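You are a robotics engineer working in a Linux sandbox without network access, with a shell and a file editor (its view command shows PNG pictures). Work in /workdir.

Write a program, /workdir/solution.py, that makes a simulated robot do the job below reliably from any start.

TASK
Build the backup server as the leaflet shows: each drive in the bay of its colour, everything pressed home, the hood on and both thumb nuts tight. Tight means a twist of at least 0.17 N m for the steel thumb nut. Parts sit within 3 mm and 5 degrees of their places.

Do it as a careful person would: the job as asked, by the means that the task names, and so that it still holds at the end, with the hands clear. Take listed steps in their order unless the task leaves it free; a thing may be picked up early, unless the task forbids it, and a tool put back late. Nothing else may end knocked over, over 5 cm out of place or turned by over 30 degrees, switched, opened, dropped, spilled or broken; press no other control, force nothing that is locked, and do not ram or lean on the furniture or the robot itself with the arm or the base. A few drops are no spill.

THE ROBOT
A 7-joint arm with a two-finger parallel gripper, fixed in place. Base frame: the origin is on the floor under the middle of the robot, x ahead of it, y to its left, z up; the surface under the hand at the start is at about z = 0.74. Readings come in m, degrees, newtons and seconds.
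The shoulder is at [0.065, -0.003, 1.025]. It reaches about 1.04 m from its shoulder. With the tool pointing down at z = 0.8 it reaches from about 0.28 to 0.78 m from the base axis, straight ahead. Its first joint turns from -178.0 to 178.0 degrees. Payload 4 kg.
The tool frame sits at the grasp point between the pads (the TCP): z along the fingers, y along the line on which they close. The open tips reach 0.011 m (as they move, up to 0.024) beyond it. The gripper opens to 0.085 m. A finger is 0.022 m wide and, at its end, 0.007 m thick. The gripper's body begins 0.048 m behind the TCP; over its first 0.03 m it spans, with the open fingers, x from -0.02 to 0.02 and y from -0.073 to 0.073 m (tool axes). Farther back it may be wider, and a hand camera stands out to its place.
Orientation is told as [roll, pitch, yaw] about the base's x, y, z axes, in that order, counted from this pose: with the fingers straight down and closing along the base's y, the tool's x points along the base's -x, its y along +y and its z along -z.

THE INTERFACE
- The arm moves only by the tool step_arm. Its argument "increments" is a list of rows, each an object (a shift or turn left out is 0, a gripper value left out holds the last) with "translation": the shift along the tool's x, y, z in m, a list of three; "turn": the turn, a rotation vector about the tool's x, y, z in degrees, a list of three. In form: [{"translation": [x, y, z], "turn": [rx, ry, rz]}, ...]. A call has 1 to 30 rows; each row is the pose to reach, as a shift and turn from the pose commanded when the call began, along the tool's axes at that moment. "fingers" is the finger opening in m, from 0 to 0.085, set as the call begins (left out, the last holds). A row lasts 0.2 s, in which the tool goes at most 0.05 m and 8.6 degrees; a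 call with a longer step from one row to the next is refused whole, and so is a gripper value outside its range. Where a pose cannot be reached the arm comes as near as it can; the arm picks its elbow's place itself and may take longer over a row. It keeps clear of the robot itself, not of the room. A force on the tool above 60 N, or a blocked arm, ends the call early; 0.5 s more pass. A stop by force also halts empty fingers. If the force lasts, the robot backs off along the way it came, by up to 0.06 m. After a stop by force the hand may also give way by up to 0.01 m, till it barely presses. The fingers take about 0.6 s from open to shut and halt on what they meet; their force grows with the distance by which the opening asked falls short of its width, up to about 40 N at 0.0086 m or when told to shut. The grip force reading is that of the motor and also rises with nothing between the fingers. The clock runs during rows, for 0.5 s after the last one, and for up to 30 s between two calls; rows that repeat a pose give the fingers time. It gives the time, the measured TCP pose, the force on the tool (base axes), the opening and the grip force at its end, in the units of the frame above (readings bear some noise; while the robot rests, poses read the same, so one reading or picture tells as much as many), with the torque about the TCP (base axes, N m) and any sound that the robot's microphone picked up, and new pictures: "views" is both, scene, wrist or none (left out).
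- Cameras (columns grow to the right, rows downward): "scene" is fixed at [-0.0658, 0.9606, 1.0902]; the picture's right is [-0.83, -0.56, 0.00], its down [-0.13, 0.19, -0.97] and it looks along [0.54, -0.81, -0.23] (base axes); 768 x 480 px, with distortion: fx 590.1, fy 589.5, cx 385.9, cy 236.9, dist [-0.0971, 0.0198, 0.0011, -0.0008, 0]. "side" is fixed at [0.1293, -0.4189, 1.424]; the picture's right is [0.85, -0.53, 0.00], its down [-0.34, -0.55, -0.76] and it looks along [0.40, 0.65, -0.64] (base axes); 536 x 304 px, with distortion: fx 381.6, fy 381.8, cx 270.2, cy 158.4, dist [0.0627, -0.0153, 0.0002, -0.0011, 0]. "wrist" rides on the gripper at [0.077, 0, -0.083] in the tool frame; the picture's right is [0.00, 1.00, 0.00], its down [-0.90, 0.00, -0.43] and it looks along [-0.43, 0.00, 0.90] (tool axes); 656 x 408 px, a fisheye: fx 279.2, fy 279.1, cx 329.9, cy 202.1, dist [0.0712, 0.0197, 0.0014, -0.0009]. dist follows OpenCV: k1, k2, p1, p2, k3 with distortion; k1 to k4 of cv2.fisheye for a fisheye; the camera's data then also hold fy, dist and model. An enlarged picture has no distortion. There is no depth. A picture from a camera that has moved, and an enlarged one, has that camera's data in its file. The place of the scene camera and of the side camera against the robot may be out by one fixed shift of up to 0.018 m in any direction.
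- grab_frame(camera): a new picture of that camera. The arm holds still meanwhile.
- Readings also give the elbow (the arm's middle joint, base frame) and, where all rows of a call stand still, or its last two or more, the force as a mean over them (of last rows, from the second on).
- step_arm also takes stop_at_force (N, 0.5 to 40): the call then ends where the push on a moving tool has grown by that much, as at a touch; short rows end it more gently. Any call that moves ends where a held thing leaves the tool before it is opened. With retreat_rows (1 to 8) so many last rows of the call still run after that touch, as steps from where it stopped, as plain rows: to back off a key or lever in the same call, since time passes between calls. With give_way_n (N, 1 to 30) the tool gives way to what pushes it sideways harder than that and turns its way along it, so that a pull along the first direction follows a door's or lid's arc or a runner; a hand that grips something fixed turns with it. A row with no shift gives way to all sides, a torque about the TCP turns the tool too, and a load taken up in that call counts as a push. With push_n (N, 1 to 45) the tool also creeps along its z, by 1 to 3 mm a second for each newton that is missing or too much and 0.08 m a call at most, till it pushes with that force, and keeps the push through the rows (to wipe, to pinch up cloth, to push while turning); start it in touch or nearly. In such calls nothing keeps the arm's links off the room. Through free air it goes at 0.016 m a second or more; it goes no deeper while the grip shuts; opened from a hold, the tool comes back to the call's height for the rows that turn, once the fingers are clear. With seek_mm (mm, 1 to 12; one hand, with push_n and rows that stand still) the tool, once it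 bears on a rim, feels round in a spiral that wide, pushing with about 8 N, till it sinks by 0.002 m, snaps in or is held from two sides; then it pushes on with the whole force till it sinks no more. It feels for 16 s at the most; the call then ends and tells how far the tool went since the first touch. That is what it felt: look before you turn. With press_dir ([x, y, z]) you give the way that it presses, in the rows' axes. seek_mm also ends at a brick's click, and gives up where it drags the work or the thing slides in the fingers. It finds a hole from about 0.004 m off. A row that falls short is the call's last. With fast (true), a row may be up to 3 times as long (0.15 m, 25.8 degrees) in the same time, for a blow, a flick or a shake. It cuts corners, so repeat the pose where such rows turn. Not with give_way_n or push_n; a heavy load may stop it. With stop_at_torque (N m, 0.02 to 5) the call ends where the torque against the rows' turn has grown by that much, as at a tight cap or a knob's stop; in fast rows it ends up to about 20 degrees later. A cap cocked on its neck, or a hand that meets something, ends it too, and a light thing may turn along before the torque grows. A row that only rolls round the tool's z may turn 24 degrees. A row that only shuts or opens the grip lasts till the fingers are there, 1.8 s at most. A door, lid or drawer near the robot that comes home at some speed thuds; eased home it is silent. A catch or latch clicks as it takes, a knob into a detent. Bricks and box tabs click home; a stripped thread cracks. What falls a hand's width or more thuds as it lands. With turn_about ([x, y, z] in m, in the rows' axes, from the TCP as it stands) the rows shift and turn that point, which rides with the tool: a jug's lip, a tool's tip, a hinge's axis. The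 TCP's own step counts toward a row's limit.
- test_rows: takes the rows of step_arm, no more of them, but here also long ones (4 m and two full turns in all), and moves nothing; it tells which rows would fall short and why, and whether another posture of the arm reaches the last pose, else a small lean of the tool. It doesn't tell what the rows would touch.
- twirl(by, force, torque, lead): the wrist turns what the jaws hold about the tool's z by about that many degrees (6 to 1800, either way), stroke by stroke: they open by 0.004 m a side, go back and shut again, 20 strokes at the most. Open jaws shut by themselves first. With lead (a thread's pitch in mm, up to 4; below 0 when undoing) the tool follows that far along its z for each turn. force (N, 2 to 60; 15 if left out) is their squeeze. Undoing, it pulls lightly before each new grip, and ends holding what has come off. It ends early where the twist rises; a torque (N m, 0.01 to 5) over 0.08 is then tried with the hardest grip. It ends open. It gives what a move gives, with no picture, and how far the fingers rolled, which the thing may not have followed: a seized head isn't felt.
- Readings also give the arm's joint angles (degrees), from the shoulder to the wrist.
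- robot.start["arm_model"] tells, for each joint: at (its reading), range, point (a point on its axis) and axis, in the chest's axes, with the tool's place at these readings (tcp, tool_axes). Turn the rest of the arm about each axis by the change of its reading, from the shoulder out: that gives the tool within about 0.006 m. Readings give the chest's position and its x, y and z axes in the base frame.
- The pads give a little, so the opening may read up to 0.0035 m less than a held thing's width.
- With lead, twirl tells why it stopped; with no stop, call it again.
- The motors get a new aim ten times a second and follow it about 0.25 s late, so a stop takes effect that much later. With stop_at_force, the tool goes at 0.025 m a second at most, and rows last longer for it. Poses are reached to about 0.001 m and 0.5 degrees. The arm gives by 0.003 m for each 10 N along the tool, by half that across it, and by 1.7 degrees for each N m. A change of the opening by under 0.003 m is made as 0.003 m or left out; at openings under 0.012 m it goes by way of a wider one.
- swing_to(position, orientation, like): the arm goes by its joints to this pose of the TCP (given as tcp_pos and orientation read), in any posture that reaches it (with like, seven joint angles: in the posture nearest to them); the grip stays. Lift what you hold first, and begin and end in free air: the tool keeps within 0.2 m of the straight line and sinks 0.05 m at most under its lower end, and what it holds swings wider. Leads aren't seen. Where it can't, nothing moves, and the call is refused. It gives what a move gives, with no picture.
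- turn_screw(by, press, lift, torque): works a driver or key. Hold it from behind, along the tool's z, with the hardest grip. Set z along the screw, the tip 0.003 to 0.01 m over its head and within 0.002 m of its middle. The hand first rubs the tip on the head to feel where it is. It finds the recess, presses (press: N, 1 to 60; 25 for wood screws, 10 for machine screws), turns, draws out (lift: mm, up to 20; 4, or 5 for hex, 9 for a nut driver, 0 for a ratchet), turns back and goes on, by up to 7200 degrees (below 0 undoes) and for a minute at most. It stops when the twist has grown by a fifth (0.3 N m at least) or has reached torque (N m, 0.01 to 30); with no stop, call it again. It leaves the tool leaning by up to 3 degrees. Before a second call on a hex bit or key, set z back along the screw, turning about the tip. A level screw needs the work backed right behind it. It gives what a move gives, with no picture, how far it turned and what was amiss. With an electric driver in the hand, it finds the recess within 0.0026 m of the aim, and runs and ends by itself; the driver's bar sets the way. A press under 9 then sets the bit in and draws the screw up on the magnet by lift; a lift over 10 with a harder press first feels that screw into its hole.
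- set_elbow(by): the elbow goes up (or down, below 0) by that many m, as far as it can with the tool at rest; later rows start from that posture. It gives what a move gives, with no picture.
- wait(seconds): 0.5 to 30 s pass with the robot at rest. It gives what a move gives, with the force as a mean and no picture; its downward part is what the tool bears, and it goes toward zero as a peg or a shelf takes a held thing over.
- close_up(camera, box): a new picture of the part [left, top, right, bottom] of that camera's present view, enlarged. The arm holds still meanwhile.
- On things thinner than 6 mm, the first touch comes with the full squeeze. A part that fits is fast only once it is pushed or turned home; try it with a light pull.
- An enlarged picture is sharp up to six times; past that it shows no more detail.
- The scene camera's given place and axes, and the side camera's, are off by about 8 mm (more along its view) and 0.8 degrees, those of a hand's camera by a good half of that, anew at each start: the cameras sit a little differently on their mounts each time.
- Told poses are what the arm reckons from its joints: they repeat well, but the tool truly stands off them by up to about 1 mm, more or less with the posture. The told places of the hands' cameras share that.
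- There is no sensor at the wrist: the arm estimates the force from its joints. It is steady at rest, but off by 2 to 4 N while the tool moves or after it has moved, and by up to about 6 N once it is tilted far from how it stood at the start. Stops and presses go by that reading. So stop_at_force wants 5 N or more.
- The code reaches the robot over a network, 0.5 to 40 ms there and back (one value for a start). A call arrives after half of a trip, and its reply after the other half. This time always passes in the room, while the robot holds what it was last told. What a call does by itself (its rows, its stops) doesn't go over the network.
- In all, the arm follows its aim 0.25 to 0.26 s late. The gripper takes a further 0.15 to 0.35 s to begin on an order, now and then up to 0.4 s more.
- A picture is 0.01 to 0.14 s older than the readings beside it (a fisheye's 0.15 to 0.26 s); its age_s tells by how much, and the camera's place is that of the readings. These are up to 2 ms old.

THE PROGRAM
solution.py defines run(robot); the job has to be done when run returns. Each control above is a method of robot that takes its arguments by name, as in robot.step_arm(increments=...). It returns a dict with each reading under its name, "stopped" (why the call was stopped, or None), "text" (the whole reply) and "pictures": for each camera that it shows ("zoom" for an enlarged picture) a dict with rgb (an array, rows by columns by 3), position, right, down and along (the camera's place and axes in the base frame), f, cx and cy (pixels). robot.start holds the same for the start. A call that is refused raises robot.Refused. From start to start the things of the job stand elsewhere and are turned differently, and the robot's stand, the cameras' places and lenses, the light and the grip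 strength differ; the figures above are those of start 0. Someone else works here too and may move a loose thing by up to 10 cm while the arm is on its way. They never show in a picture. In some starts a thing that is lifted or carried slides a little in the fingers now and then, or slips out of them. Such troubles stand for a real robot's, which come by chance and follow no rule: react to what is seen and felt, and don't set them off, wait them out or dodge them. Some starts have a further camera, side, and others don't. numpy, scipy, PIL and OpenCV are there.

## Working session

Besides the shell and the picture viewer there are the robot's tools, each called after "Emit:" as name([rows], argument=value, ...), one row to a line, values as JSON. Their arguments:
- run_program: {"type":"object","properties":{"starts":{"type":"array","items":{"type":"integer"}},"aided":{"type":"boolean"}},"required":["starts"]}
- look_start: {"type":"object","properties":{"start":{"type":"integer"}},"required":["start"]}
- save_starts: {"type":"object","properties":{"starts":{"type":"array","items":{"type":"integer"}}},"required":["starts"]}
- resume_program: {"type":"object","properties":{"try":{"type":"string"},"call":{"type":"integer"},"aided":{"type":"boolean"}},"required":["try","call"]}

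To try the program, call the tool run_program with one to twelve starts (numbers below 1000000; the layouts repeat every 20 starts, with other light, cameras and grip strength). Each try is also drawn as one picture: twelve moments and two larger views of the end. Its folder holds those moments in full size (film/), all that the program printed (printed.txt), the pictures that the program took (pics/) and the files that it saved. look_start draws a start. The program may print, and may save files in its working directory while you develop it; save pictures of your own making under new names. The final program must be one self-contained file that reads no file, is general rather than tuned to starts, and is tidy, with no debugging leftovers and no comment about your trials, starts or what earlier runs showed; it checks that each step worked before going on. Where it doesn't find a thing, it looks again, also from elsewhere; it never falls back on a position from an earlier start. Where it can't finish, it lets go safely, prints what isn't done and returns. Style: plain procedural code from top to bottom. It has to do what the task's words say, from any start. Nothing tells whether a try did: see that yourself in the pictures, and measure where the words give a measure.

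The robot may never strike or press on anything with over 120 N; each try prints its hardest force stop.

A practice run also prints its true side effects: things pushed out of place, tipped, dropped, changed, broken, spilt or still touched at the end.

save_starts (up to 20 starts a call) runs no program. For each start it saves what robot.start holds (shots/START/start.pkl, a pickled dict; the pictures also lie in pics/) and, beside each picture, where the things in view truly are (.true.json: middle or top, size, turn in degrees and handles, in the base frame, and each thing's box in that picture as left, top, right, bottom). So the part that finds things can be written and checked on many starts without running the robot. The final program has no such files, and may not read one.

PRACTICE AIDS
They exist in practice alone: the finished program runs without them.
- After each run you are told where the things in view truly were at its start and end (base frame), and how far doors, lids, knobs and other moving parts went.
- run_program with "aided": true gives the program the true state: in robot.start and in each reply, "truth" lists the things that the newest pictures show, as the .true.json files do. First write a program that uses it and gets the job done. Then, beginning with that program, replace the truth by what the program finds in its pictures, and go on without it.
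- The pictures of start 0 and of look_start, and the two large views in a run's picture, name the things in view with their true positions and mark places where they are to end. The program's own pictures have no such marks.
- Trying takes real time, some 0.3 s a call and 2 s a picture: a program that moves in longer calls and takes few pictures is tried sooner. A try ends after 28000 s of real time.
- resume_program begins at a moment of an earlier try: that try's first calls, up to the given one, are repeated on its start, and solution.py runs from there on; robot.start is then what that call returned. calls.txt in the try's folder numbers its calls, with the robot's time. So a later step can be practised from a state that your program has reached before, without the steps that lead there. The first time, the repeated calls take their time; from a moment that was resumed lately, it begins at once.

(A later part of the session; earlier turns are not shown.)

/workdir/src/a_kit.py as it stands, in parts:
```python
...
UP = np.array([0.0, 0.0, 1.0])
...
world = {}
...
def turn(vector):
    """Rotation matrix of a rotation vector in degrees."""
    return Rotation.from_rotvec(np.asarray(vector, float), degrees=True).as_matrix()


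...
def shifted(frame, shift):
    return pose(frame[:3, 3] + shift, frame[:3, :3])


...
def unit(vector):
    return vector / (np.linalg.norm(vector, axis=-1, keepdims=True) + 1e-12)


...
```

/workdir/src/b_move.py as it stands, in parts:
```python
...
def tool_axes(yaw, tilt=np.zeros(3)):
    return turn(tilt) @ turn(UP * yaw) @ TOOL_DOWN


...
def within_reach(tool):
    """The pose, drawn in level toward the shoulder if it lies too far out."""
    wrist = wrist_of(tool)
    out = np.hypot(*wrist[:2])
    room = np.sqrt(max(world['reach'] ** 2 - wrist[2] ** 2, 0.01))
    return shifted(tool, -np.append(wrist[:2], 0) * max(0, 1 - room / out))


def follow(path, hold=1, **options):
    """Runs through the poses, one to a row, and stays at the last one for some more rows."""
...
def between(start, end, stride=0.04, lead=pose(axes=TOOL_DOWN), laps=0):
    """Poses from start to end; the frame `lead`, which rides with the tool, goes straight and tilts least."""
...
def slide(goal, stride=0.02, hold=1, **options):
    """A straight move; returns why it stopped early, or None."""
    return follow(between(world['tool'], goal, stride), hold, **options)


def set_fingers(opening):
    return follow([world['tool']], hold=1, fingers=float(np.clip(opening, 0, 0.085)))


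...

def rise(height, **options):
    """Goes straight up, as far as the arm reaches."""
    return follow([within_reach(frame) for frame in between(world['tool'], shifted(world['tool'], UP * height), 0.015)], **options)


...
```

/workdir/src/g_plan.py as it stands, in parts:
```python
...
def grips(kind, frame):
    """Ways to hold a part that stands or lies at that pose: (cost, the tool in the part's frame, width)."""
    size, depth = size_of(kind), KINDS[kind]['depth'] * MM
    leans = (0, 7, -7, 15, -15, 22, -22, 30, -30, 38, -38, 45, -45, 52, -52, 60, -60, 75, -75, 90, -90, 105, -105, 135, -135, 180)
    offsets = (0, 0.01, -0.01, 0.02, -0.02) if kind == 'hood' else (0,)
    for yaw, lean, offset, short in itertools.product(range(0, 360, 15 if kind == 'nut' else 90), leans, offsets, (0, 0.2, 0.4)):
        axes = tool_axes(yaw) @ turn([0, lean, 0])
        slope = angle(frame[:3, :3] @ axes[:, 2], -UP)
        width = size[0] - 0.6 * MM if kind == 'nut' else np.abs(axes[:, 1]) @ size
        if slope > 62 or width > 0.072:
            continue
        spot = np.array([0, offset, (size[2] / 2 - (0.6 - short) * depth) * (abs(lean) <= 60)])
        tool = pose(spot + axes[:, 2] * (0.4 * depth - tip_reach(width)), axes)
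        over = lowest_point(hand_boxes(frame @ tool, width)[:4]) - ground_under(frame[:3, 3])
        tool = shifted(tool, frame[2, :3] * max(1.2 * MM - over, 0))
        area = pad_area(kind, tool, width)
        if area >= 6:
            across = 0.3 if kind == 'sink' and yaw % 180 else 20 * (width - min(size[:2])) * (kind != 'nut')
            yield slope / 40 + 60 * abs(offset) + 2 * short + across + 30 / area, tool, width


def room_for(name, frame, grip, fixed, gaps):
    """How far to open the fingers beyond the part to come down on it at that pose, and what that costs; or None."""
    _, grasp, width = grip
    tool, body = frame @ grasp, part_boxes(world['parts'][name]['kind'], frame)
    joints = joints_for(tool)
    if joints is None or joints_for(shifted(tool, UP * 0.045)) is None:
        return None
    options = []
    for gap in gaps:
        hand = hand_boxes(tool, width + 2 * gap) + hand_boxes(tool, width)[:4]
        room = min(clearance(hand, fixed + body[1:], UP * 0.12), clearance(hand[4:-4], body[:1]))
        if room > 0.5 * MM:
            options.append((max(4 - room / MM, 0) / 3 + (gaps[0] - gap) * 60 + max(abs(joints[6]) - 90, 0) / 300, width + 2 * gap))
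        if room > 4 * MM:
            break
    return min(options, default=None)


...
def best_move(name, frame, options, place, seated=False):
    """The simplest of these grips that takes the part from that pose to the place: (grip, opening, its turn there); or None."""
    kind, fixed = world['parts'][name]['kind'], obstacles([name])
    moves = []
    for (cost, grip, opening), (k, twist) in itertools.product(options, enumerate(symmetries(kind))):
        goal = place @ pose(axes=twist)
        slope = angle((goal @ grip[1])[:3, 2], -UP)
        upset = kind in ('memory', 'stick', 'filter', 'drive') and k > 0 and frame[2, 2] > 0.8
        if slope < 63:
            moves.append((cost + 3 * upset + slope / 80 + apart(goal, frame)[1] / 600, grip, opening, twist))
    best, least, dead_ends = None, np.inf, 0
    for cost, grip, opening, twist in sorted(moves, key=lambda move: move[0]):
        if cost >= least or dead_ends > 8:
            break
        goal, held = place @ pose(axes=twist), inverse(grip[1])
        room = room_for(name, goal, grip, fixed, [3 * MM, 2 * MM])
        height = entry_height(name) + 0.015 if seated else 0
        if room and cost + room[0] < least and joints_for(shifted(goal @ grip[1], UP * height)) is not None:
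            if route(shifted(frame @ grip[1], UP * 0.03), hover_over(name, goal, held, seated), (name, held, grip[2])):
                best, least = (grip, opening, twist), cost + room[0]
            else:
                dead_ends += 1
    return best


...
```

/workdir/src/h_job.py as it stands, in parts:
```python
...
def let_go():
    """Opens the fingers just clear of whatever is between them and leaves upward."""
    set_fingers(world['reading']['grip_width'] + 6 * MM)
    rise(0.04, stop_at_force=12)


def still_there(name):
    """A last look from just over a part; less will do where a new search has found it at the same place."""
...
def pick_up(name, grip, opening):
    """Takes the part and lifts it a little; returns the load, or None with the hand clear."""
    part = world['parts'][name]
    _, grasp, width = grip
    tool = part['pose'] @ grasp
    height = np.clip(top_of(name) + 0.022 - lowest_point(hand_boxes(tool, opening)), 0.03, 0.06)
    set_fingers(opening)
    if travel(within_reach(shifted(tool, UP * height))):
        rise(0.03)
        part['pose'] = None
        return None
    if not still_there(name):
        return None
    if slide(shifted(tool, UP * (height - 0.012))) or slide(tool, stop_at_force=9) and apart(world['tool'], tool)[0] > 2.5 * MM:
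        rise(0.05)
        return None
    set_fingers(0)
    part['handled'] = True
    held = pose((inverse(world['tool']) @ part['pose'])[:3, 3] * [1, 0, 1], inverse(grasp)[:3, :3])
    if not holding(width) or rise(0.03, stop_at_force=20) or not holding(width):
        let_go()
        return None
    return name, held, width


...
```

```bash
cd /workdir && cat src/y_shim.py dev/p1.py dev/p2.py dev/off.py build.sh; python tab.py 2>/dev/null | head -40
```

```text
# ---- development shim
import builtins, pickle, time, traceback, sys
_log = open('log.txt', 'a')
_t0 = time.time()
DEV = dict(calls=0, truth={}, views=[], last=None)
np.set_printoptions(suppress=True, linewidth=250, precision=1)
def log(*a):
    builtins.print('[%d %.0fs]' % (DEV['calls'], time.time() - _t0), *a, file=_log, flush=True)
def print(*a):
    log('PRINT', *a); builtins.print(*a)
_KNOWN = ('clock','tcp_pos','orientation','contact_force','torque','grip_width','gripper_force','joint angles','elbow','chest','joints allow','mean force','stopped','stops so')
def _f(T):
    if T is None: return 'None'
    t, y = tilt_and_yaw(T[:3, :3] if T[2, 2] > -.3 else T[:3, :3] @ TOOL_DOWN); return '%s y%.1f t%s' % (T[:3, 3] * 1000, y, t[:2])
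class Spy:
    def __init__(self, robot):
        self._r = robot; self.Refused = robot.Refused; self.start = robot.start
        DEV['truth0'] = robot.start.get('truth')
    def __getattr__(self, name):
        f = getattr(self._r, name)
        def call(**kw):
            r = f(**kw); DEV['calls'] += 1
            if r.get('truth') is not None and (r.get('pictures') or name == 'close_up'): DEV['last'] = r['truth']
            if 'tcp_pos' in r and name != 'close_up':
                o = ' '.join('%s=%s' % (k[:7], round(float(v), 4) if k != 'increments' else len(v)) for k, v in kw.items() if k not in ('like', 'position', 'orientation', 'press_dir', 'views'))
                log('  ', name[:5], o, 't%.0f' % r['clock'], np.array(r['tcp_pos']) * 1000, r['orientation'], 'F', r['contact_force'], 'w%.1f' % (r['grip_width'] * 1000), 'J', np.round(r['joint angles']).astype(int).tolist(),
                    (r['stopped'] or '')[:70], [l[:160] for l in r['text'].split('\n') if l and not l.startswith(_KNOWN)] or '')
            return r
        return call
_snapshot = snapshot
def _state():
    return pickle.loads(pickle.dumps({k: x for k, x in world.items() if k not in ('robot', 'reading', 'lens')}))
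def snapshot(*a, **k):
    v = _snapshot(*a, **k)
    v['call'] = DEV['calls']; v['truth'] = DEV['last']
    fr = sys._getframe(1); tag = []
    while fr and len(tag) < 4:
        tag.append(fr.f_code.co_name); fr = fr.f_back
    DEV['views'].append(dict({k: x for k, x in v.items() if k != 'rgb'}, tag=tag, args=a, state=_state()))
    log('   PIC', len(DEV['views']) - 1, tag[:3])
    return v
_NAMES = {'fan': 'cooling fan', 'filter': 'dust filter', 'hood': 'clear server hood', 'memory': 'memory module', 'sink': 'heat sink', 'stick': 'boot stick', 'nut': 'steel thumb nut'}
def _true(name, T):
    if T is None or not DEV['last']: return ''
    k = 'base' if name == 'base' else world['parts'][name]['kind']
    ts = [t for t in DEV['last'] if t['name'] == _NAMES.get(k, 'server base' if k == 'base' else name.replace(' ', ' disk '))]
    if not ts: return 'TRUE unseen'
    p = carry(T, (0, 0, {'hood': -.0705, 'base': .075}.get(k, 0)))
    t = min(ts, key=lambda t: np.linalg.norm(p - t['centre']))
    return 'ERR %s dyaw %.1f tilt %.0f/%s' % ((p - t['centre']) * 1000, (tilt_and_yaw(T[:3, :3])[1] - t['yaw']) % 180 - 90, angle(T[:3, 2], UP), t['tilt'])
def _wrap(fn, show):
    g = globals()[fn]
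    def w(*a, **k):
        t = time.process_time(); r = g(*a, **k)
        log(fn.upper(), show(a, r), '(%.0fs)' % (time.process_time() - t) if time.process_time() - t > 3 else ''); return r
    globals()[fn] = w
_wrap('recognise', lambda a, r: '%s %.2f %s %s' % (a[1], r[1], _f(r[0]), _true(a[1], r[0])))
_wrap('closest_fit', lambda a, r: ' . %s n%d %.2f %s' % (a[1], len(a[2]), r[1], _true(a[1], r[0])))
_wrap('follow_base', lambda a, r: '%s %s' % (_f(r), _true('base', r)))
_wrap('take_stock', lambda a, r: ' '.join('%s:%s' % (n[:6], None if p['pose'] is None else (p['pose'][:2, 3] * 1000).astype(int)) for n, p in world['parts'].items() if not p['home']) + ' stands %d' % len(world['stands']))
_wrap('find_base', lambda a, r: '%s %s %s' % (r, _f(world['base']), world['mount_error'] * [1e3, 1e3, 1e3, 1, 1, 1]))
_wrap('still_there', lambda a, r: '%s %s %s' % (a[0], r, _true(a[0], world['parts'][a[0]]['pose'])))
_wrap('pick_up', lambda a, r: '%s %s' % (a[0], 'FAILED' if r is None else 'ok'))
_wrap('press_on_top', lambda a, r: a[0])
_wrap('check_seat', lambda a, r: '%s %s %s' % (a[0], r, '' if not r else 'h %.1f %s' % (height_in_seat(a[0]) * 1e3, _true(a[0], world['parts'][a[0]]['pose']))))
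_wrap('tighten', lambda a, r: '%s %s' % (a[0], world['parts'][a[0]]['fast']))
_wrap('bring_over_seat', lambda a, r: '%s %s %s' % (a[0][0], r or 'FAILED', _true(a[0][0], world['tool'] @ a[0][1])))
_wrap('set_down', lambda a, r: '%s %s' % (a[0][0], r or 'FAILED'))
_wrap('insert', lambda a, r: '%s %s fast %s %s' % (a[0][0], r or 'FAILED', world['parts'][a[0][0]]['fast'], (world['tool'] @ a[0][1] - seat_of(a[0][0]))[:3, 3] * 1000))
_plan_move = plan_move
def plan_move(name, frame, detours=2):
    t = time.process_time(); r = _plan_move(name, frame, detours)
    if detours == 2: log('PLAN', name, r and ('cost %.1f' % r[0][0], _f(frame @ r[0][1]), 'w %.0f open %.0f' % (r[0][2] * 1e3, r[1] * 1e3), 'twist %.0f' % np.linalg.norm(turn_vector(r[2])), _f(r[3])), '%.0fs' % (time.process_time() - t))
    return r
_install = install
def install(name):
    log('=== INSTALL', name); DEV.setdefault('marks', {})[name] = (DEV['calls'], _state())
    r = _install(name); log('=== DONE' if r else '=== FAILED', name)
    _save(); return r
def _save(): pickle.dump(dict(views=DEV['views'], truth0=DEV['truth0'], marks=DEV.get('marks')), open('views.pkl', 'wb'))
_run = run
def run(robot):
    try:
        _run(Spy(robot))
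    except Exception:
        log(traceback.format_exc()); raise
    finally:
        _save()
    log('END')
# offline planner test on the layouts
exec(open('/workdir/dev/off.py').read())
def layout(s):
    load('runs/017_start23',False); world['mount']=pickle.load(open('runs/017_start23/views.pkl','rb'))['mount']; seen={}
    for f in sorted(glob.glob(f'shots/{s}/pics/*.true.json')):
        for t in json.load(open(f))['things']: seen[(t['name'],tuple(t.get('centre',[0])))]=t
    b=[t for t in seen.values() if t['name']=='red disk drive'][0]
    world['base']=pose((b['centre'][0]-.035,b['centre'][1]+.227,.748)); world['board']=world['base']@pose((-.05,0,0))
    for t in seen.values():
        k=kind_of(t)
        if not k: continue
        n=[n for n,p in world['parts'].items() if p['kind']==k and p['pose'] is None and (k!='drive' or p['colour'] in t['name'])][0]
        f=tpose(t)
        if t['tilt']: f=pose(f[:3,3],turn([.17*t['tilt']*(t['tilt']>20),-t['tilt'],0]))
        remember(n,f)
    note_stand('fan',world['base']@pose((-.11,-.2,.03)))
if __name__=='__main__':
  for s in map(int,sys.argv[1:]):
    layout(s); out=[]; t0=time.time()
    for n,k,c in STEPS:
        p=world['parts'][n]
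        for it in range(3):
            m=plan_move(n,p['pose'])
            if m is None: out.append(n+' NONE'); break
            grip,op,tw,place=m; tool=p['pose']@grip[1]; goal=(seat_of(n) if place is None else place)@pose(axes=tw); held=inverse(grip[1])
            world['reading']['grip_width']=world['opening']=op
            r0=route(pose((.45,.15,1.05),tool_axes(190)),within_reach(shifted(tool,UP*.04)))
            r1=True
            l0,l1=angle(tool[:3,2],-UP),angle((goal@grip[1])[:3,2],-UP)
            if l0>1 or l1>1 or place is not None or not r0 or not r1 or grip[2]>min(size_of(k)[:2])+.001 or op-grip[2]<.013:
                out.append('%s l%.0f/%.0f w%.0f+%.0f%s%s%s'%(n[:6],l0,l1,grip[2]*1e3,(op-grip[2])*1e3,'' if place is None else ' VIA '+fmt(inverse(world['base'])@goal),'' if r0 else ' NOROUTE0','' if r1 else ' NOROUTE1'))
            p['pose']=goal; p['handled']=True
            if place is None: p['home']=True; break
    print(s,round(time.time()-t0),' | '.join(out),flush=True)
exec(open('/workdir/dev/p1.py').read().split("if __name__")[0])
layout(int(sys.argv[1]))
for n,k,c in STEPS[:11]:
    world['parts'][n].update(pose=seat_of(n),home=True)
f=world['parts']['hood']['pose']; print(fmt(f))
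r=[]
for c,g,w in grips('hood',f):
    t=f@g; r.append((np.linalg.norm(wrist_of(t)),angle(t[:3,2],-UP),g[1,3],joints_for(t) is not None))
print(np.round(sorted(r)[:8],3))
print(len(takeable('hood',f)))
import glob,pickle,json,cv2,numpy as np,time,sys,os
for f in sorted(glob.glob('/workdir/src/[a-m]_*.py')): exec(compile(open(f).read(),f,'exec'))
sys.path.insert(0,'/workdir/dev')
from mont import mont
def load(run,rgb=True):
    d=pickle.load(open(run+'/views.pkl','rb')); V=d['views']
    fs=sorted(glob.glob(run+'/pics/*zoom.png'),key=lambda f:int(os.path.basename(f).split('_')[0]))
    fs=fs[-len(V):] if len(fs)>len(V) else fs
    for v,f in zip(V,fs):
        v['file']=f
        if rgb: v['rgb']=cv2.imread(f)[:,:,::-1].copy()
    world.clear()
    world.update(mount=d.get('mount'),mount_error=np.zeros(6),base=None,board=None,stands=[],surveys=0,snaps=0,shoulder=np.array([.06,0,1.025]),links=[.4208,.3143,.3095],reach=0.717,opening=.085,
        reading={'grip_width':.085},parts={name: dict(kind=kind, colour=colour, pose=None, home=False,handled=False,fast=False,looks=0,presses=0,checked=np.zeros(3)) for name, kind, colour in STEPS})
    return V
def pic(v):
    if 'rgb' not in v: v['rgb']=cv2.imread(v['file'])[:,:,::-1].copy()
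    return v
def restore(v):
    world.update(pickle.loads(pickle.dumps(v['state']))); world['tool']=v['tool']; world['reading']={'grip_width':v['opening']}
def truths(V):
    T={}
    for v in V:
        for t in v['truth'] or []: T[(t['name'],tuple(t.get('centre',())))]=t
    return list(T.values())
def draw(v,frame,edges,cover=(),col=(0,255,255),im=None,sc=1,all=False):
    if im is None: im=cv2.resize(np.clip(v['rgb'][:,:,::-1]*1.5,0,255).astype(np.uint8),None,fx=sc,fy=sc,interpolation=cv2.INTER_CUBIC)
    e=edges if all else edges[in_sight(v,frame,edges,cover)]
    for a,b in project(v,carry(frame,e[:,:2])):
        cv2.line(im,tuple(((a+.5)*sc*16-8).astype(int)),tuple(((b+.5)*sc*16-8).astype(int)),col,1,cv2.LINE_AA,4)
    return im
def fmt(T):
    t,y=tilt_and_yaw(T[:3,:3]); return '%s yaw %.1f tilt %s'%(np.round(T[:3,3]*1000,1),y,np.round(t[:2],1))
NAMES={'cooling fan':'fan','dust filter':'filter','clear server hood':'hood','memory module':'memory','heat sink':'sink','boot stick':'stick','steel thumb nut':'nut'}
def kind_of(t): return 'drive' if 'disk drive' in t['name'] else NAMES.get(t['name'])
def tpose(t):
    k=kind_of(t); c=np.array(t['centre'],float)
    if k=='hood': c[2]+=0.0705
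    return pose(c,turn(UP*(t['yaw']+90)))
#!/bin/sh
cd /workdir; cat src/[a-m]_*.py $1 src/y_shim.py > solution.py
== start 0 [0.2645, 0.3763, 1.0043] [0.0, 0.0, 0.0] ['scene', 'wrist', 'side'] [-0.07  0.96  1.09] [-0.0001, 0.0001, 1.0248] [60.0, 18.6, -1.7, 91.9, 0.6, 69.5, 118.1]
  base [0.51 0.23 0.  ] -90.0 0.798
    blue(35,-274,798|-90) blue work board(-50,0,753|-90) boot stick(-110,-335,770|-90) clear server hood(20,283,825|-90) cooling fan(-128,-12,778|-86) dust filter(-110,-265,785|-90) green(35,-180,798|-90) heat sink(-93,307,764|-14) memory(-125,220,763|-90) memory(-175,220,763|-90) orange(35,-368,798|-90) red(35,-227,798|-90) server base(0,0,823|-90) nut(-116,46,755|-66) nut(-48,-263,755|-135) yellow(35,-321,798|-90)
== start 1 [0.4557, -0.0638, 1.0621] [0.0, 0.0, 0.0] ['scene', 'wrist', 'side'] [ 0.02 -0.55  1.11] [0.0001, -0.0001, 1.0248] [118.4, -45.2, 78.7, 90.5, 44.6, 97.6, 143.3]
  base [0.61 0.13 0.  ] -90.0 0.798
    blue(35,-274,798|-90) blue work board(-50,0,753|-90) boot stick(-110,-335,770|-90) clear server hood(20,283,825|-90) cooling fan(-46,-216,778|-34) dust filter(-110,-265,785|-90) green(35,-180,798|-90) heat sink(-104,334,764|-64) memory(-125,220,763|-90) memory(-175,220,763|-90) orange(35,-368,798|-90) red(35,-227,798|-90) server base(0,0,823|-90) nut(-226,-20,749|-41) nut(-168,-95,755|100) yellow(35,-321,798|-90)
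== start 2 [0.4353, -0.1467, 1.0612] [0.0, 0.0, -0.1] ['scene', 'wrist', 'side'] [-0.18 -0.7   1.27] [-0.0001, -0.0001, 1.0248] [-2.8, 13.4, 24.1, 89.3, -5.5, 78.6, -152.6]
  base [0.56 0.28 0.  ] -90.0 0.798
    blue(35,-274,798|-90) boot stick(-110,-335,770|-90) clear server hood(20,283,825|-90) cooling fan(-161,-148,778|4) dust filter(-110,-265,785|-90) duster green(35,-180,798|-90) heat sink(-140,330,764|-90) memory(-125,220,763|-90) memory(-175,220,763|-90) orange(35,-368,798|-90) red(35,-227,798|-90) nut(-213,88,755|28) nut(-45,-228,755|37) yellow(35,-321,798|-90)
== start 3 [0.3955, 0.1593, 1.0525] [-0.1, 0.0, -0.1] ['scene', 'wrist', 'side'] [ 0.16 -0.54  1.15] [-0.0001, -0.0, 1.0248] [-9.8, 13.3, -43.8, 94.1, 9.5, 76.4, 144.5]
  base [0.56 0.23 0.  ] -90.0 0.798
    blue(35,-274,798|-90) blue work board(-50,0,753|-90) boot stick(-110,-335,770|-90) clear server hood(55,316,825|-175) cooling fan(-158,-108,778|36) dust filter(-110,-265,785|-90) green(35,-180,798|-90) heat sink(-133,294,764|-101) memory(-125,220,763|-90) memory(-175,220,763|-90) orange(35,-368,798|-90) red(35,-227,798|-90) server base(0,0,823|-90) nut(-230,135,747|-170) nut(-114,-29,755|-43) yellow(35,-321,798|-90)
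== start 4 [0.4522, 0.0825, 1.0643] [0.0, 0.0, 0.0] ['scene', 'wrist', 'side'] [ 0.16 -0.52  1.11] [-0.0, -0.0, 1.0249] [-32.3, 24.3, -65.5, 87.1, 22.2, 82.8, 145.9]
  base [0.56 0.28 0.  ] -90.0 0.798
    blue(35,-274,798|-90) blue work board(-50,0,753|-90) boot stick(-110,-335,770|-90) clear server hood(20,283,825|-90) cooling fan(-171,-108,778|161) dust filter(-110,-265,785|-90) green(35,-180,798|-90) heat sink(-104,323,764|-101) memory(-125,220,763|-90) memory(-175,220,763|-90) orange(35,-368,798|-90) red(35,-227,798|-90) server base(0,0,823|-90) nut(-228,254,747|-25) nut(-53,-219,755|44) yellow(35,-321,798|-90)
== start 5 [0.3288, 0.3367, 1.109] [0.1, 0.0, 0.0] ['scene', 'wrist', 'side'] [ 0.09 -0.73  1.37] [0.0001, -0.0001, 1.0248] [58.6, 15.9, 10.4, 76.2, -2.9, 88.1, 131.5]
  base [0.56 0.33 0.  ] -90.0 0.798
    blue(35,-274,798|-90) blue work board(-50,0,753|-90) boot stick(-110,-335,770|-90) clear server hood(20,283,825|-90) cooling fan(-55,-162,778|83) dust filter(-110,-265,785|-90) green(35,-180,798|-90) heat sink(-137,120,764|75) memory(-125,220,763|-90) memory(-175,220,763|-90) orange(35,-368,798|-90) red(35,-227,798|-90) server base(0,0,823|-90) nut(-225,-53,749|149) nut(-149,-82,755|38) yellow(35,-321,798|-90)
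== start 6 [0.4598, -0.0067, 1.0973] [0.1, 0.0, -0.1] ['scene', 'wrist', 'side'] [-0.01  0.96  1.15] [-0.0001, 0.0, 1.0248] [-47.4, 26.0, -72.7, 82.0, 24.8, 89.7, 156.3]
  base [0.61 0.23 0.  ] -90.0 0.798
    blue(35,-274,798|-90) blue work board(-50,0,753|-90) boot stick(-110,-335,770|-90) clear server hood(-26,308,825|88) cooling fan(-150,-137,778|164) dust filter(-110,-265,785|-90) green(35,-180,798|-90) heat sink(-140,330,764|-90) memory(-125,220,763|-90) memory(-175,220,763|-90) orange(35,-368,798|-90) red(35,-227,798|-90) server base(0,0,823|-90) nut(-226,-43,749|154) nut(-168,-1,755|-80) yellow(35,-321,798|-90)
== start 7 [0.4554, 0.0646, 1.1019] [0.0, 0.0, 0.1] ['scene', 'wrist', 'side'] [-0.05 -0.4   1.18] [0.0001, 0.0001, 1.0247] [-33.0, 21.6, -62.3, 81.3, 19.1, 88.4, 152.0]
  base [0.51 0.28 0.  ] -90.0 0.798
    blue(35,-274,798|-90) blue work board(-50,0,753|-90) boot stick(-110,-335,770|-90) clear server hood(20,283,825|-90) cooling fan(-171,-183,778|28) dust filter(-110,-265,785|-90) green(35,-180,798|-90) heat sink(-118,304,764|50) memory(-125,220,763|-90) memory(-175,220,763|-90) orange(35,-368,798|-90) red(35,-227,798|-90) server base(0,0,823|-90) nut(-198,-5,755|158) nut(-177,-112,755|-143) yellow(35,-321,798|-90)
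== start 8 [0.2115, 0.4082, 1.0438] [0.0, -0.1, -0.1] ['scene', 'wrist', 'side'] [-0.04 -0.78  1.38] [-0.0001, 0.0001, 1.0248] [67.7, 18.0, -2.5, 85.3, 0.9, 76.7, 109.6]
  base [0.56 0.23 0.  ] -90.0 0.798
    blue(35,-274,798|-90) boot stick(-110,-335,770|-90) clear server hood(20,283,825|-90) cooling fan(-174,-48,778|-154) dust filter(-110,-265,785|-90) green(35,-180,798|-90) heat sink(-119,291,764|12) memory(-125,220,763|-90) memory(-175,220,763|-90) orange(35,-368,798|-90) red(35,-227,798|-90) nut(-202,302,755|-109) nut(-54,-159,755|-42) yellow(35,-321,798|-90)
== start 9 [0.2256, 0.4005, 1.0871] [0.0, 0.0, 0.0] ['scene', 'wrist', 'side'] [ 0.03 -0.4   1.12] [0.0002, 0.0001, 1.025] [65.4, 16.7, -2.7, 79.0, 0.8, 84.3, 111.9]
  base [0.71 0.28 0.  ] -90.0 0.798
    blue(35,-274,798|-90) boot stick(-110,-335,770|-90) clear server hood(30,330,825|-175) cooling fan(-127,-108,778|-163) dust filter(-110,-265,785|-90) green(35,-180,798|-90) heat sink(-140,330,764|-90) memory(-125,220,763|-90) memory(-175,220,763|-90) orange(35,-368,798|-90) red(35,-227,798|-90) nut(-190,12,755|51) nut(-60,-229,755|-36) yellow(35,-321,798|-90)
== start 10 [0.4621, -0.0445, 1.0688] [0.0, -0.1, -0.1] ['scene', 'wrist', 'side'] [ 0.2  -0.65  1.15] [-0.0001, 0.0002, 1.025] [121.0, -42.1, 82.2, 88.9, 41.9, 95.9, 143.9]
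  base [0.66 0.13 0.  ] -90.0 0.798
    blue(35,-274,798|-90) blue work board(-50,0,753|-90) boot stick(-110,-335,770|-90) clear server hood(20,283,825|-90) cooling fan(-123,-235,778|-84) dust filter(-110,-265,785|-90) green(35,-180,798|-90) heat sink(-128,139,764|-91) memory(-125,220,763|-90) memory(-175,220,763|-90) orange(35,-368,798|-90) red(35,-227,798|-90) server base(0,0,823|-90) nut(-225,-117,749|-121) nut(-153,-14,755|143) yellow(35,-321,798|-90)
== start 11 [0.4541, -0.0744, 1.0817] [0.0, 0.0, 0.0] ['scene', 'wrist', 'side'] [ 0.06 -0.89  1.33] [0.0003, -0.0001, 1.0249] [6.1, 12.4, 21.7, 86.4, -4.6, 82.0, -164.2]
  base [0.66 0.13 0.  ] -90.0 0.798
    blue(35,-274,798|-90) blue work board(-50,0,753|-90) boot stick(-110,-335,770|-90) clear server hood(20,283,825|-90) cooling fan(-110,-200,778|-90) dust filter(-110,-265,785|-90) green(35,-180,798|-90) heat sink(-141,297,764|113) memory(-125,220,763|-90) memory(-175,220,763|-90) orange(35,-368,798|-90) red(35,-227,798|-90) server base(0,0,823|-90) nut(-230,78,751|100) nut(-138,-69,755|89) yellow(35,-321,798|-90)
== start 12 [0.375, 0.2663, 1.0781] [0.0, 0.0, 0.0] ['scene', 'wrist', 'side'] [-0.14  1.2   1.31] [-0.0001, -0.0001, 1.0249] [28.6, 14.8, -15.3, 84.0, 3.9, 81.8, 136.0]
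  base [0.56 0.18 0.  ] -90.0 0.798
    blue(35,-274,798|-90) blue work board(-50,0,753|-90) boot stick(-110,-335,770|-90) clear server hood(20,283,825|-90) cooling fan(-163,-160,778|175) dust filter(-110,-265,785|-90) green(35,-180,798|-90) heat sink(-125,315,764|48) memory(-125,220,763|-90) memory(-175,220,763|-90) orange(35,-368,798|-90) red(35,-227,798|-90) server base(0,0,823|-90) nut(-225,111,749|2) nut(-118,-79,755|-109) yellow(35,-321,798|-90)
== start 13 [0.4581, 0.0406, 1.0414] [0.0, 0.0, -0.1] ['scene', 'wrist', 'side'] [ 0.3  -0.57  1.23] [-0.0, 0.0002, 1.0249] [-37.7, 24.7, -63.7, 90.6, 22.4, 78.8, 151.6]
```

```bash
cd /workdir && python - <<'E'
import re
def sub(f,a,b,n=1):
    s=open(f).read(); assert s.count(a)>=1,(f,a); open(f,'w').write(s.replace(a,b) if n==0 else s.replace(a,b,n))
sub('src/g_plan.py','''    offsets = (0, 0.01, -0.01, 0.02, -0.02) if kind == 'hood' else (0,)
    for yaw, lean, offset, short in itertools.product(range(0, 360, 15 if kind == 'nut' else 90), leans, offsets, (0, 0.2, 0.4)):
        axes = tool_axes(yaw) @ turn([0, lean, 0])
''','''    along_and_round = [(0, 0)]
    if kind == 'hood':
        along_and_round += [(offset, 0) for offset in (0.01, -0.01, 0.02, -0.02)] + [(0, roll) for roll in (15, -15, 25, -25, 38, -38)]
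    for yaw, lean, (offset, roll), short in itertools.product(range(0, 360, 15 if kind == 'nut' else 90), leans, along_and_round, (0, 0.2, 0.4)):
        axes = tool_axes(yaw) @ turn([roll, 0, 0]) @ turn([0, lean, 0])
''')
sub('src/g_plan.py','''yield slope / 40 + 60 * abs(offset) + 2''','''yield slope / 40 + 60 * abs(offset) + abs(roll) / 10 + 2''')
sub('src/g_plan.py','''fixed + body[1:], UP * 0.12)''','''fixed + body[1:], way_out(tool) * 0.12)''')
sub('src/g_plan.py','''        if slope < 63:
''','''        askew = abs(grip[1][2, 1]) > 0.01
        if slope < 63 and not (seated and askew):
''')
sub('src/b_move.py','''def rise(height, **options):
    """Goes straight up, as far as the arm reaches."""
    return follow([within_reach(frame) for frame in between(world['tool'], shifted(world['tool'], UP * height), 0.015)], **options)
''','''def way_out(tool):
    """The steepest way up that leads along the pads."""
    return unit(UP - tool[:3, 1] * tool[2, 1])


def rise(height, way=UP, **options):
    """Goes straight up, as far as the arm reaches."""
    return follow([within_reach(frame) for frame in between(world['tool'], shifted(world['tool'], way * height), 0.015)], **options)
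''')
sub('src/h_job.py','''    rise(0.04, stop_at_force=12)


def still''','''    rise(0.04, way_out(world['tool']), stop_at_force=12)


def still''')
sub('src/h_job.py','''    tool = part['pose'] @ grasp
    height =''','''    tool = part['pose'] @ grasp
    way = way_out(tool)
    height =''')
sub('src/h_job.py','''within_reach(shifted(tool, UP * height))''','''within_reach(shifted(tool, way * height))''')
sub('src/h_job.py','''slide(shifted(tool, UP * (height - 0.012)))''','''slide(shifted(tool, way * (height - 0.012)))''')
sub('src/h_job.py','''        rise(0.05)
        return None
    set_fingers(0)''','''        rise(0.05, way)
        return None
    set_fingers(0)''')
E
python dev/p2.py 16; time python dev/p1.py 16 9
```

```text
[577.  667.  895.5] yaw 76.0 tilt [0. 0.]
[[6.3000e-01 4.6966e+01 8.0000e-03 1.0000e+00]
 [6.3000e-01 4.6966e+01 8.0000e-03 1.0000e+00]
 [6.3100e-01 4.6966e+01 8.0000e-03 1.0000e+00]
 [6.3100e-01 4.6966e+01 8.0000e-03 1.0000e+00]
 [6.3100e-01 4.6966e+01 8.0000e-03 1.0000e+00]
 [6.3100e-01 4.6966e+01 8.0000e-03 1.0000e+00]
 [6.3300e-01 5.1614e+01 1.0000e-02 1.0000e+00]
 [6.3300e-01 5.1614e+01 1.0000e-02 1.0000e+00]]
40
16 13 heat s l7/7 w40+14 | hood l44/44 w20+9 VIA [ 15.  265.  147.5] yaw 180.0 tilt [0. 0.] | hood l22/22 w16+14 | near n l41/15 w23+14 | far nu l7/7 w23+14
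9 10 far me l7/7 w4+14 | heat s l30/30 w40+14 | fan l7/7 w20+14 | blue d l7/7 w15+14 | green  l15/15 w15+14 | yellow l15/15 w15+14 | orange l15/15 w15+14 | red dr l22/22 w15+14 | hood l60/60 w16+14 | near n l7/7 w23+14 | far nu l15/15 w23+14
real	0m23.980s
user	0m23.598s
sys	0m0.055s
```

```bash
cd /workdir && ./build.sh && python -c "import ast;ast.parse(open('solution.py').read())"
```

```text
(no output)
```

Emit:
run_program(starts=[16,9,6,11,15,19], aided=true)

```text
start 16: the program ran to its end; ended at 1519 s after 554 calls; force stops 0; side effects: none; picture: runs/020_start16/film.png
truly, at the start (base frame, m): cooling fan middle [0.387, 0.29, 0.778], turned 42.0 degrees; dust filter middle [0.4, 0.065, 0.785], turned -90.0 degrees; clear server hood middle [0.577, 0.667, 0.825], turned 166.0 degrees; memory module middle [0.385, 0.55, 0.763], turned -90.0 degrees; memory module middle [0.335, 0.55, 0.763], turned -90.0 degrees; heat sink middle [0.354, 0.632, 0.764], turned -80.0 degrees; boot stick middle [0.4, -0.005, 0.77], turned -90.0 degrees; red disk drive middle [0.545, 0.103, 0.798], turned -90.0 degrees; orange disk drive middle [0.545, -0.038, 0.798], turned -90.0 degrees; yellow disk drive middle [0.545, 0.009, 0.798], turned -90.0 degrees; green disk drive middle [0.545, 0.15, 0.798], turned -90.0 degrees; blue disk drive middle [0.545, 0.056, 0.798], turned -90.0 degrees; steel thumb nut middle [0.287, 0.375, 0.751], turned -65.0 degrees; steel thumb nut middle [0.331, 0.135, 0.755], turned -62.0 degrees; blue work board middle [0.46, 0.33, 0.753], turned -90.0 degrees; server base middle [0.51, 0.33, 0.823], turned -90.0 degrees
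truly, at the end (base frame, m): cooling fan middle [0.387, 0.29, 0.778], turned 42.0 degrees; dust filter middle [0.4, 0.065, 0.785], turned -90.0 degrees; clear server hood middle [0.577, 0.667, 0.825], turned 166.0 degrees; memory module middle [0.484, 0.382, 0.79], turned -90.0 degrees; memory module middle [0.488, 0.382, 0.79], turned -90.0 degrees; heat sink middle [0.354, 0.632, 0.764], turned -80.0 degrees; boot stick middle [0.4, -0.005, 0.77], turned -90.0 degrees; red disk drive middle [0.545, 0.103, 0.798], turned -90.0 degrees; orange disk drive middle [0.545, -0.038, 0.798], turned -90.0 degrees; yellow disk drive middle [0.545, 0.009, 0.798], turned -90.0 degrees; green disk drive middle [0.545, 0.15, 0.798], turned -90.0 degrees; blue disk drive middle [0.545, 0.056, 0.798], turned -90.0 degrees; steel thumb nut middle [0.287, 0.375, 0.751], turned -65.0 degrees; steel thumb nut middle [0.331, 0.135, 0.755], turned -62.0 degrees; teal recital t-shirt middle [0.639, 0.89, 0.775], its own corners (two of the hem, then the upper outer ends) [[0.559, 0.895, 0.742], [0.634, 0.913, 0.741], [0.655, 0.791, 0.741], [0.579, 0.963, 0.743]], the middle of its top edge [0.731, 0.837, 0.742], 17% lying open; yellow patch lead middle [0.488, 1.035, 0.743]
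Not done: near memory, boot stick, heat sink, fan, filter, blue drive, green drive, yellow drive, orange drive, red drive, hood, near nut, far nut.

start 9: the program ran to its end; ended at 1271 s after 545 calls; force stops 0; side effects: none; picture: runs/020_start9/film.png
truly, at the start (base frame, m): cooling fan middle [0.583, 0.172, 0.778], turned -163.0 degrees; dust filter middle [0.6, 0.015, 0.785], turned -90.0 degrees; clear server hood middle [0.74, 0.61, 0.825], turned -175.0 degrees; memory module middle [0.585, 0.5, 0.763], turned -90.0 degrees; memory module middle [0.535, 0.5, 0.763], turned -90.0 degrees; heat sink middle [0.57, 0.61, 0.764], turned -90.0 degrees; boot stick middle [0.6, -0.055, 0.77], turned -90.0 degrees; red disk drive middle [0.745, 0.053, 0.798], turned -90.0 degrees; orange disk drive middle [0.745, -0.088, 0.798], turned -90.0 degrees; yellow disk drive middle [0.745, -0.041, 0.798], turned -90.0 degrees; green disk drive middle [0.745, 0.1, 0.798], turned -90.0 degrees; blue disk drive middle [0.745, 0.006, 0.798], turned -90.0 degrees; steel thumb nut middle [0.52, 0.292, 0.755], turned 51.0 degrees; steel thumb nut middle [0.65, 0.051, 0.755], turned -36.0 degrees
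truly, at the end (base frame, m): cooling fan middle [0.73, 0.21, 0.808], turned -90.0 degrees; dust filter middle [0.73, 0.18, 0.816], turned -90.0 degrees; clear server hood middle [0.576, 0.161, 0.83], turned -92.0 degrees; memory module middle [0.68, 0.331, 0.793], turned -89.0 degrees; memory module middle [0.653, 0.331, 0.793], turned -90.0 degrees; heat sink middle [0.667, 0.249, 0.794], turned -90.0 degrees; boot stick middle [0.663, 0.189, 0.8], turned -90.0 degrees; red disk drive middle [0.739, 0.378, 0.828], turned -90.0 degrees; orange disk drive middle [0.739, 0.345, 0.828], turned -90.0 degrees; yellow disk drive middle [0.739, 0.312, 0.828], turned -90.0 degrees; green disk drive middle [0.739, 0.279, 0.828], turned -90.0 degrees; blue disk drive middle [0.74, 0.246, 0.828], turned -90.0 degrees; steel thumb nut middle [0.515, 0.299, 0.755], turned 54.0 degrees; steel thumb nut middle [0.651, 0.058, 0.755], turned -42.0 degrees; server base middle [0.711, 0.279, 0.823], turned -90.0 degrees; blue work board middle [0.661, 0.28, 0.753], turned -90.0 degrees
Not done: hood, near nut, far nut.

start 6: the program ran to its end; ended at 1460 s after 474 calls; force stops 0; side effects: none; picture: runs/020_start6/film.png
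truly, at the start (base frame, m): cooling fan middle [0.46, 0.093, 0.778], turned 164.0 degrees; dust filter middle [0.5, -0.035, 0.785], turned -90.0 degrees; clear server hood middle [0.584, 0.538, 0.825], turned 88.0 degrees; memory module middle [0.485, 0.45, 0.763], turned -90.0 degrees; memory module middle [0.435, 0.45, 0.763], turned -90.0 degrees; heat sink middle [0.47, 0.56, 0.764], turned -90.0 degrees; boot stick middle [0.5, -0.105, 0.77], turned -90.0 degrees; red disk drive middle [0.645, 0.003, 0.798], turned -90.0 degrees; orange disk drive middle [0.645, -0.138, 0.798], turned -90.0 degrees; yellow disk drive middle [0.645, -0.091, 0.798], turned -90.0 degrees; green disk drive middle [0.645, 0.05, 0.798], turned -90.0 degrees; blue disk drive middle [0.645, -0.044, 0.798], turned -90.0 degrees; steel thumb nut middle [0.384, 0.187, 0.749], turned 154.0 degrees; steel thumb nut middle [0.442, 0.229, 0.755], turned -80.0 degrees; blue work board middle [0.56, 0.23, 0.753], turned -90.0 degrees; server base middle [0.61, 0.23, 0.823], turned -90.0 degrees
truly, at the end (base frame, m): cooling fan middle [0.628, 0.16, 0.808], turned 90.0 degrees; dust filter middle [0.628, 0.129, 0.815], turned -90.0 degrees; clear server hood middle [0.61, 0.229, 0.839], turned 90.0 degrees; memory module middle [0.579, 0.282, 0.793], turned 90.0 degrees; memory module middle [0.552, 0.282, 0.793], turned -90.0 degrees; heat sink middle [0.565, 0.2, 0.794], turned -89.0 degrees; boot stick middle [0.56, 0.14, 0.8], turned -90.0 degrees; red disk drive middle [0.638, 0.328, 0.828], turned -90.0 degrees; orange disk drive middle [0.638, 0.295, 0.828], turned -90.0 degrees; yellow disk drive middle [0.638, 0.262, 0.828], turned -91.0 degrees; green disk drive middle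 [0.638, 0.229, 0.828], turned -91.0 degrees; blue disk drive middle [0.638, 0.196, 0.828], turned -91.0 degrees; steel thumb nut middle [0.671, 0.124, 0.896], turned 142.0 degrees; steel thumb nut middle [0.549, 0.336, 0.896], turned -105.0 degrees; server base middle [0.61, 0.23, 0.823], turned -90.0 degrees; server leaflet middle [0.874, 0.229, 0.873], turned -78.0 degrees
The server is built.

start 11: the program ran to its end; ended at 1181 s after 403 calls; force stops 0; side effects: none; picture: runs/020_start11/film.png
truly, at the start (base frame, m): cooling fan middle [0.55, -0.07, 0.778], turned -90.0 degrees; dust filter middle [0.55, -0.135, 0.785], turned -90.0 degrees; clear server hood middle [0.68, 0.413, 0.825], turned -90.0 degrees; memory module middle [0.535, 0.35, 0.763], turned -90.0 degrees; memory module middle [0.485, 0.35, 0.763], turned -90.0 degrees; heat sink middle [0.519, 0.427, 0.764], turned 113.0 degrees; boot stick middle [0.55, -0.205, 0.77], turned -90.0 degrees; red disk drive middle [0.695, -0.097, 0.798], turned -90.0 degrees; orange disk drive middle [0.695, -0.238, 0.798], turned -90.0 degrees; yellow disk drive middle [0.695, -0.191, 0.798], turned -90.0 degrees; green disk drive middle [0.695, -0.05, 0.798], turned -90.0 degrees; blue disk drive middle [0.695, -0.144, 0.798], turned -90.0 degrees; steel thumb nut middle [0.43, 0.208, 0.751], turned 100.0 degrees; steel thumb nut middle [0.522, 0.061, 0.755], turned 89.0 degrees; blue work board middle [0.61, 0.13, 0.753], turned -90.0 degrees; server base middle [0.66, 0.13, 0.823], turned -90.0 degrees
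truly, at the end (base frame, m): cooling fan middle [0.55, -0.07, 0.778], turned -90.0 degrees; dust filter middle [0.55, -0.135, 0.785], turned -90.0 degrees; clear server hood middle [0.634, 0.439, 0.825], turned -91.0 degrees; memory module middle [0.535, 0.35, 0.763], turned -90.0 degrees; memory module middle [0.485, 0.35, 0.763], turned -90.0 degrees; heat sink middle [0.519, 0.427, 0.764], turned 113.0 degrees; boot stick middle [0.55, -0.205, 0.77], turned -90.0 degrees; red disk drive middle [0.695, -0.097, 0.798], turned -90.0 degrees; orange disk drive middle [0.695, -0.238, 0.798], turned -90.0 degrees; yellow disk drive middle [0.695, -0.191, 0.798], turned -90.0 degrees; green disk drive middle [0.695, -0.05, 0.798], turned -90.0 degrees; blue disk drive middle [0.695, -0.144, 0.798], turned -90.0 degrees; steel thumb nut middle [0.43, 0.208, 0.751], turned 100.0 degrees; steel thumb nut middle [0.522, 0.061, 0.755], turned 89.0 degrees; server leaflet middle [0.905, 0.176, 0.873], turned -89.0 degrees; server base middle [0.66, 0.13, 0.823], turned -90.0 degrees
Not done: far memory, near memory, boot stick, heat sink, fan, filter, blue drive, green drive, yellow drive, orange drive, red drive, hood, near nut, far nut.

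start 15: the program ran to its end; ended at 1381 s after 451 calls; force stops 0; side effects: none; picture: runs/020_start15/film.png
truly, at the start (base frame, m): cooling fan middle [0.5, -0.07, 0.778], turned -90.0 degrees; dust filter middle [0.5, -0.135, 0.785], turned -90.0 degrees; clear server hood middle [0.63, 0.413, 0.825], turned -90.0 degrees; memory module middle [0.485, 0.35, 0.763], turned -90.0 degrees; memory module middle [0.435, 0.35, 0.763], turned -90.0 degrees; heat sink middle [0.511, 0.462, 0.764], turned 45.0 degrees; boot stick middle [0.5, -0.205, 0.77], turned -90.0 degrees; red disk drive middle [0.645, -0.097, 0.798], turned -90.0 degrees; orange disk drive middle [0.645, -0.238, 0.798], turned -90.0 degrees; yellow disk drive middle [0.645, -0.191, 0.798], turned -90.0 degrees; green disk drive middle [0.645, -0.05, 0.798], turned -90.0 degrees; blue disk drive middle [0.645, -0.144, 0.798], turned -90.0 degrees; steel thumb nut middle [0.402, 0.227, 0.755], turned 38.0 degrees; steel thumb nut middle [0.475, 0.007, 0.755], turned -31.0 degrees
truly, at the end (base frame, m): cooling fan middle [0.628, 0.06, 0.808], turned -90.0 degrees; dust filter middle [0.628, 0.029, 0.816], turned -90.0 degrees; clear server hood middle [0.61, 0.13, 0.839], turned -90.0 degrees; memory module middle [0.579, 0.182, 0.793], turned -90.0 degrees; memory module middle [0.552, 0.182, 0.793], turned -89.0 degrees; heat sink middle [0.565, 0.1, 0.794], turned 90.0 degrees; boot stick middle [0.56, 0.04, 0.8], turned -90.0 degrees; red disk drive middle [0.638, 0.228, 0.828], turned -90.0 degrees; orange disk drive middle [0.638, 0.195, 0.828], turned -90.0 degrees; yellow disk drive middle [0.638, 0.162, 0.828], turned -90.0 degrees; green disk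 drive middle [0.638, 0.129, 0.828], turned -90.0 degrees; blue disk drive middle [0.638, 0.096, 0.828], turned -90.0 degrees; steel thumb nut middle [0.671, 0.024, 0.896], turned 13.0 degrees; steel thumb nut middle [0.549, 0.236, 0.896], turned -43.0 degrees; server leaflet middle [0.859, 0.116, 0.873], turned -84.0 degrees; server base middle [0.61, 0.13, 0.823], turned -90.0 degrees
The server is built.

start 19: the program ran to its end; ended at 1433 s after 525 calls; force stops 0; side effects: none; picture: runs/020_start19/film.png
truly, at the start (base frame, m): cooling fan middle [0.463, 0.239, 0.778], turned -100.0 degrees; dust filter middle [0.5, 0.065, 0.785], turned -90.0 degrees; clear server hood middle [0.63, 0.613, 0.825], turned -90.0 degrees; memory module middle [0.485, 0.55, 0.763], turned -90.0 degrees; memory module middle [0.435, 0.55, 0.763], turned -90.0 degrees; heat sink middle [0.47, 0.66, 0.764], turned -90.0 degrees; boot stick middle [0.5, -0.005, 0.77], turned -90.0 degrees; red disk drive middle [0.645, 0.103, 0.798], turned -90.0 degrees; orange disk drive middle [0.645, -0.038, 0.798], turned -90.0 degrees; yellow disk drive middle [0.645, 0.009, 0.798], turned -90.0 degrees; green disk drive middle [0.645, 0.15, 0.798], turned -90.0 degrees; blue disk drive middle [0.645, 0.056, 0.798], turned -90.0 degrees; steel thumb nut middle [0.495, 0.385, 0.755], turned -79.0 degrees; steel thumb nut middle [0.535, 0.159, 0.755], turned 179.0 degrees
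truly, at the end (base frame, m): cooling fan middle [0.628, 0.26, 0.808], turned -90.0 degrees; dust filter middle [0.628, 0.229, 0.816], turned -91.0 degrees; clear server hood middle [0.61, 0.33, 0.839], turned -90.0 degrees; memory module middle [0.579, 0.382, 0.793], turned -90.0 degrees; memory module middle [0.552, 0.382, 0.793], turned -90.0 degrees; heat sink middle [0.565, 0.3, 0.794], turned -90.0 degrees; boot stick middle [0.56, 0.24, 0.8], turned -90.0 degrees; red disk drive middle [0.638, 0.428, 0.828], turned -90.0 degrees; orange disk drive middle [0.638, 0.395, 0.828], turned -90.0 degrees; yellow disk drive middle [0.638, 0.362, 0.828], turned -90.0 degrees; green disk drive middle [0.638, 0.329, 0.828], turned -90.0 degrees; blue disk drive middle [0.638, 0.296, 0.828], turned -90.0 degrees; steel thumb nut middle [0.549, 0.436, 0.896], turned -104.0 degrees; steel thumb nut middle [0.535, 0.159, 0.755], turned 179.0 degrees; blue work board middle [0.56, 0.33, 0.753], turned -90.0 degrees; server base middle [0.61, 0.33, 0.823], turned -90.0 degrees
Not done: far nut.
```

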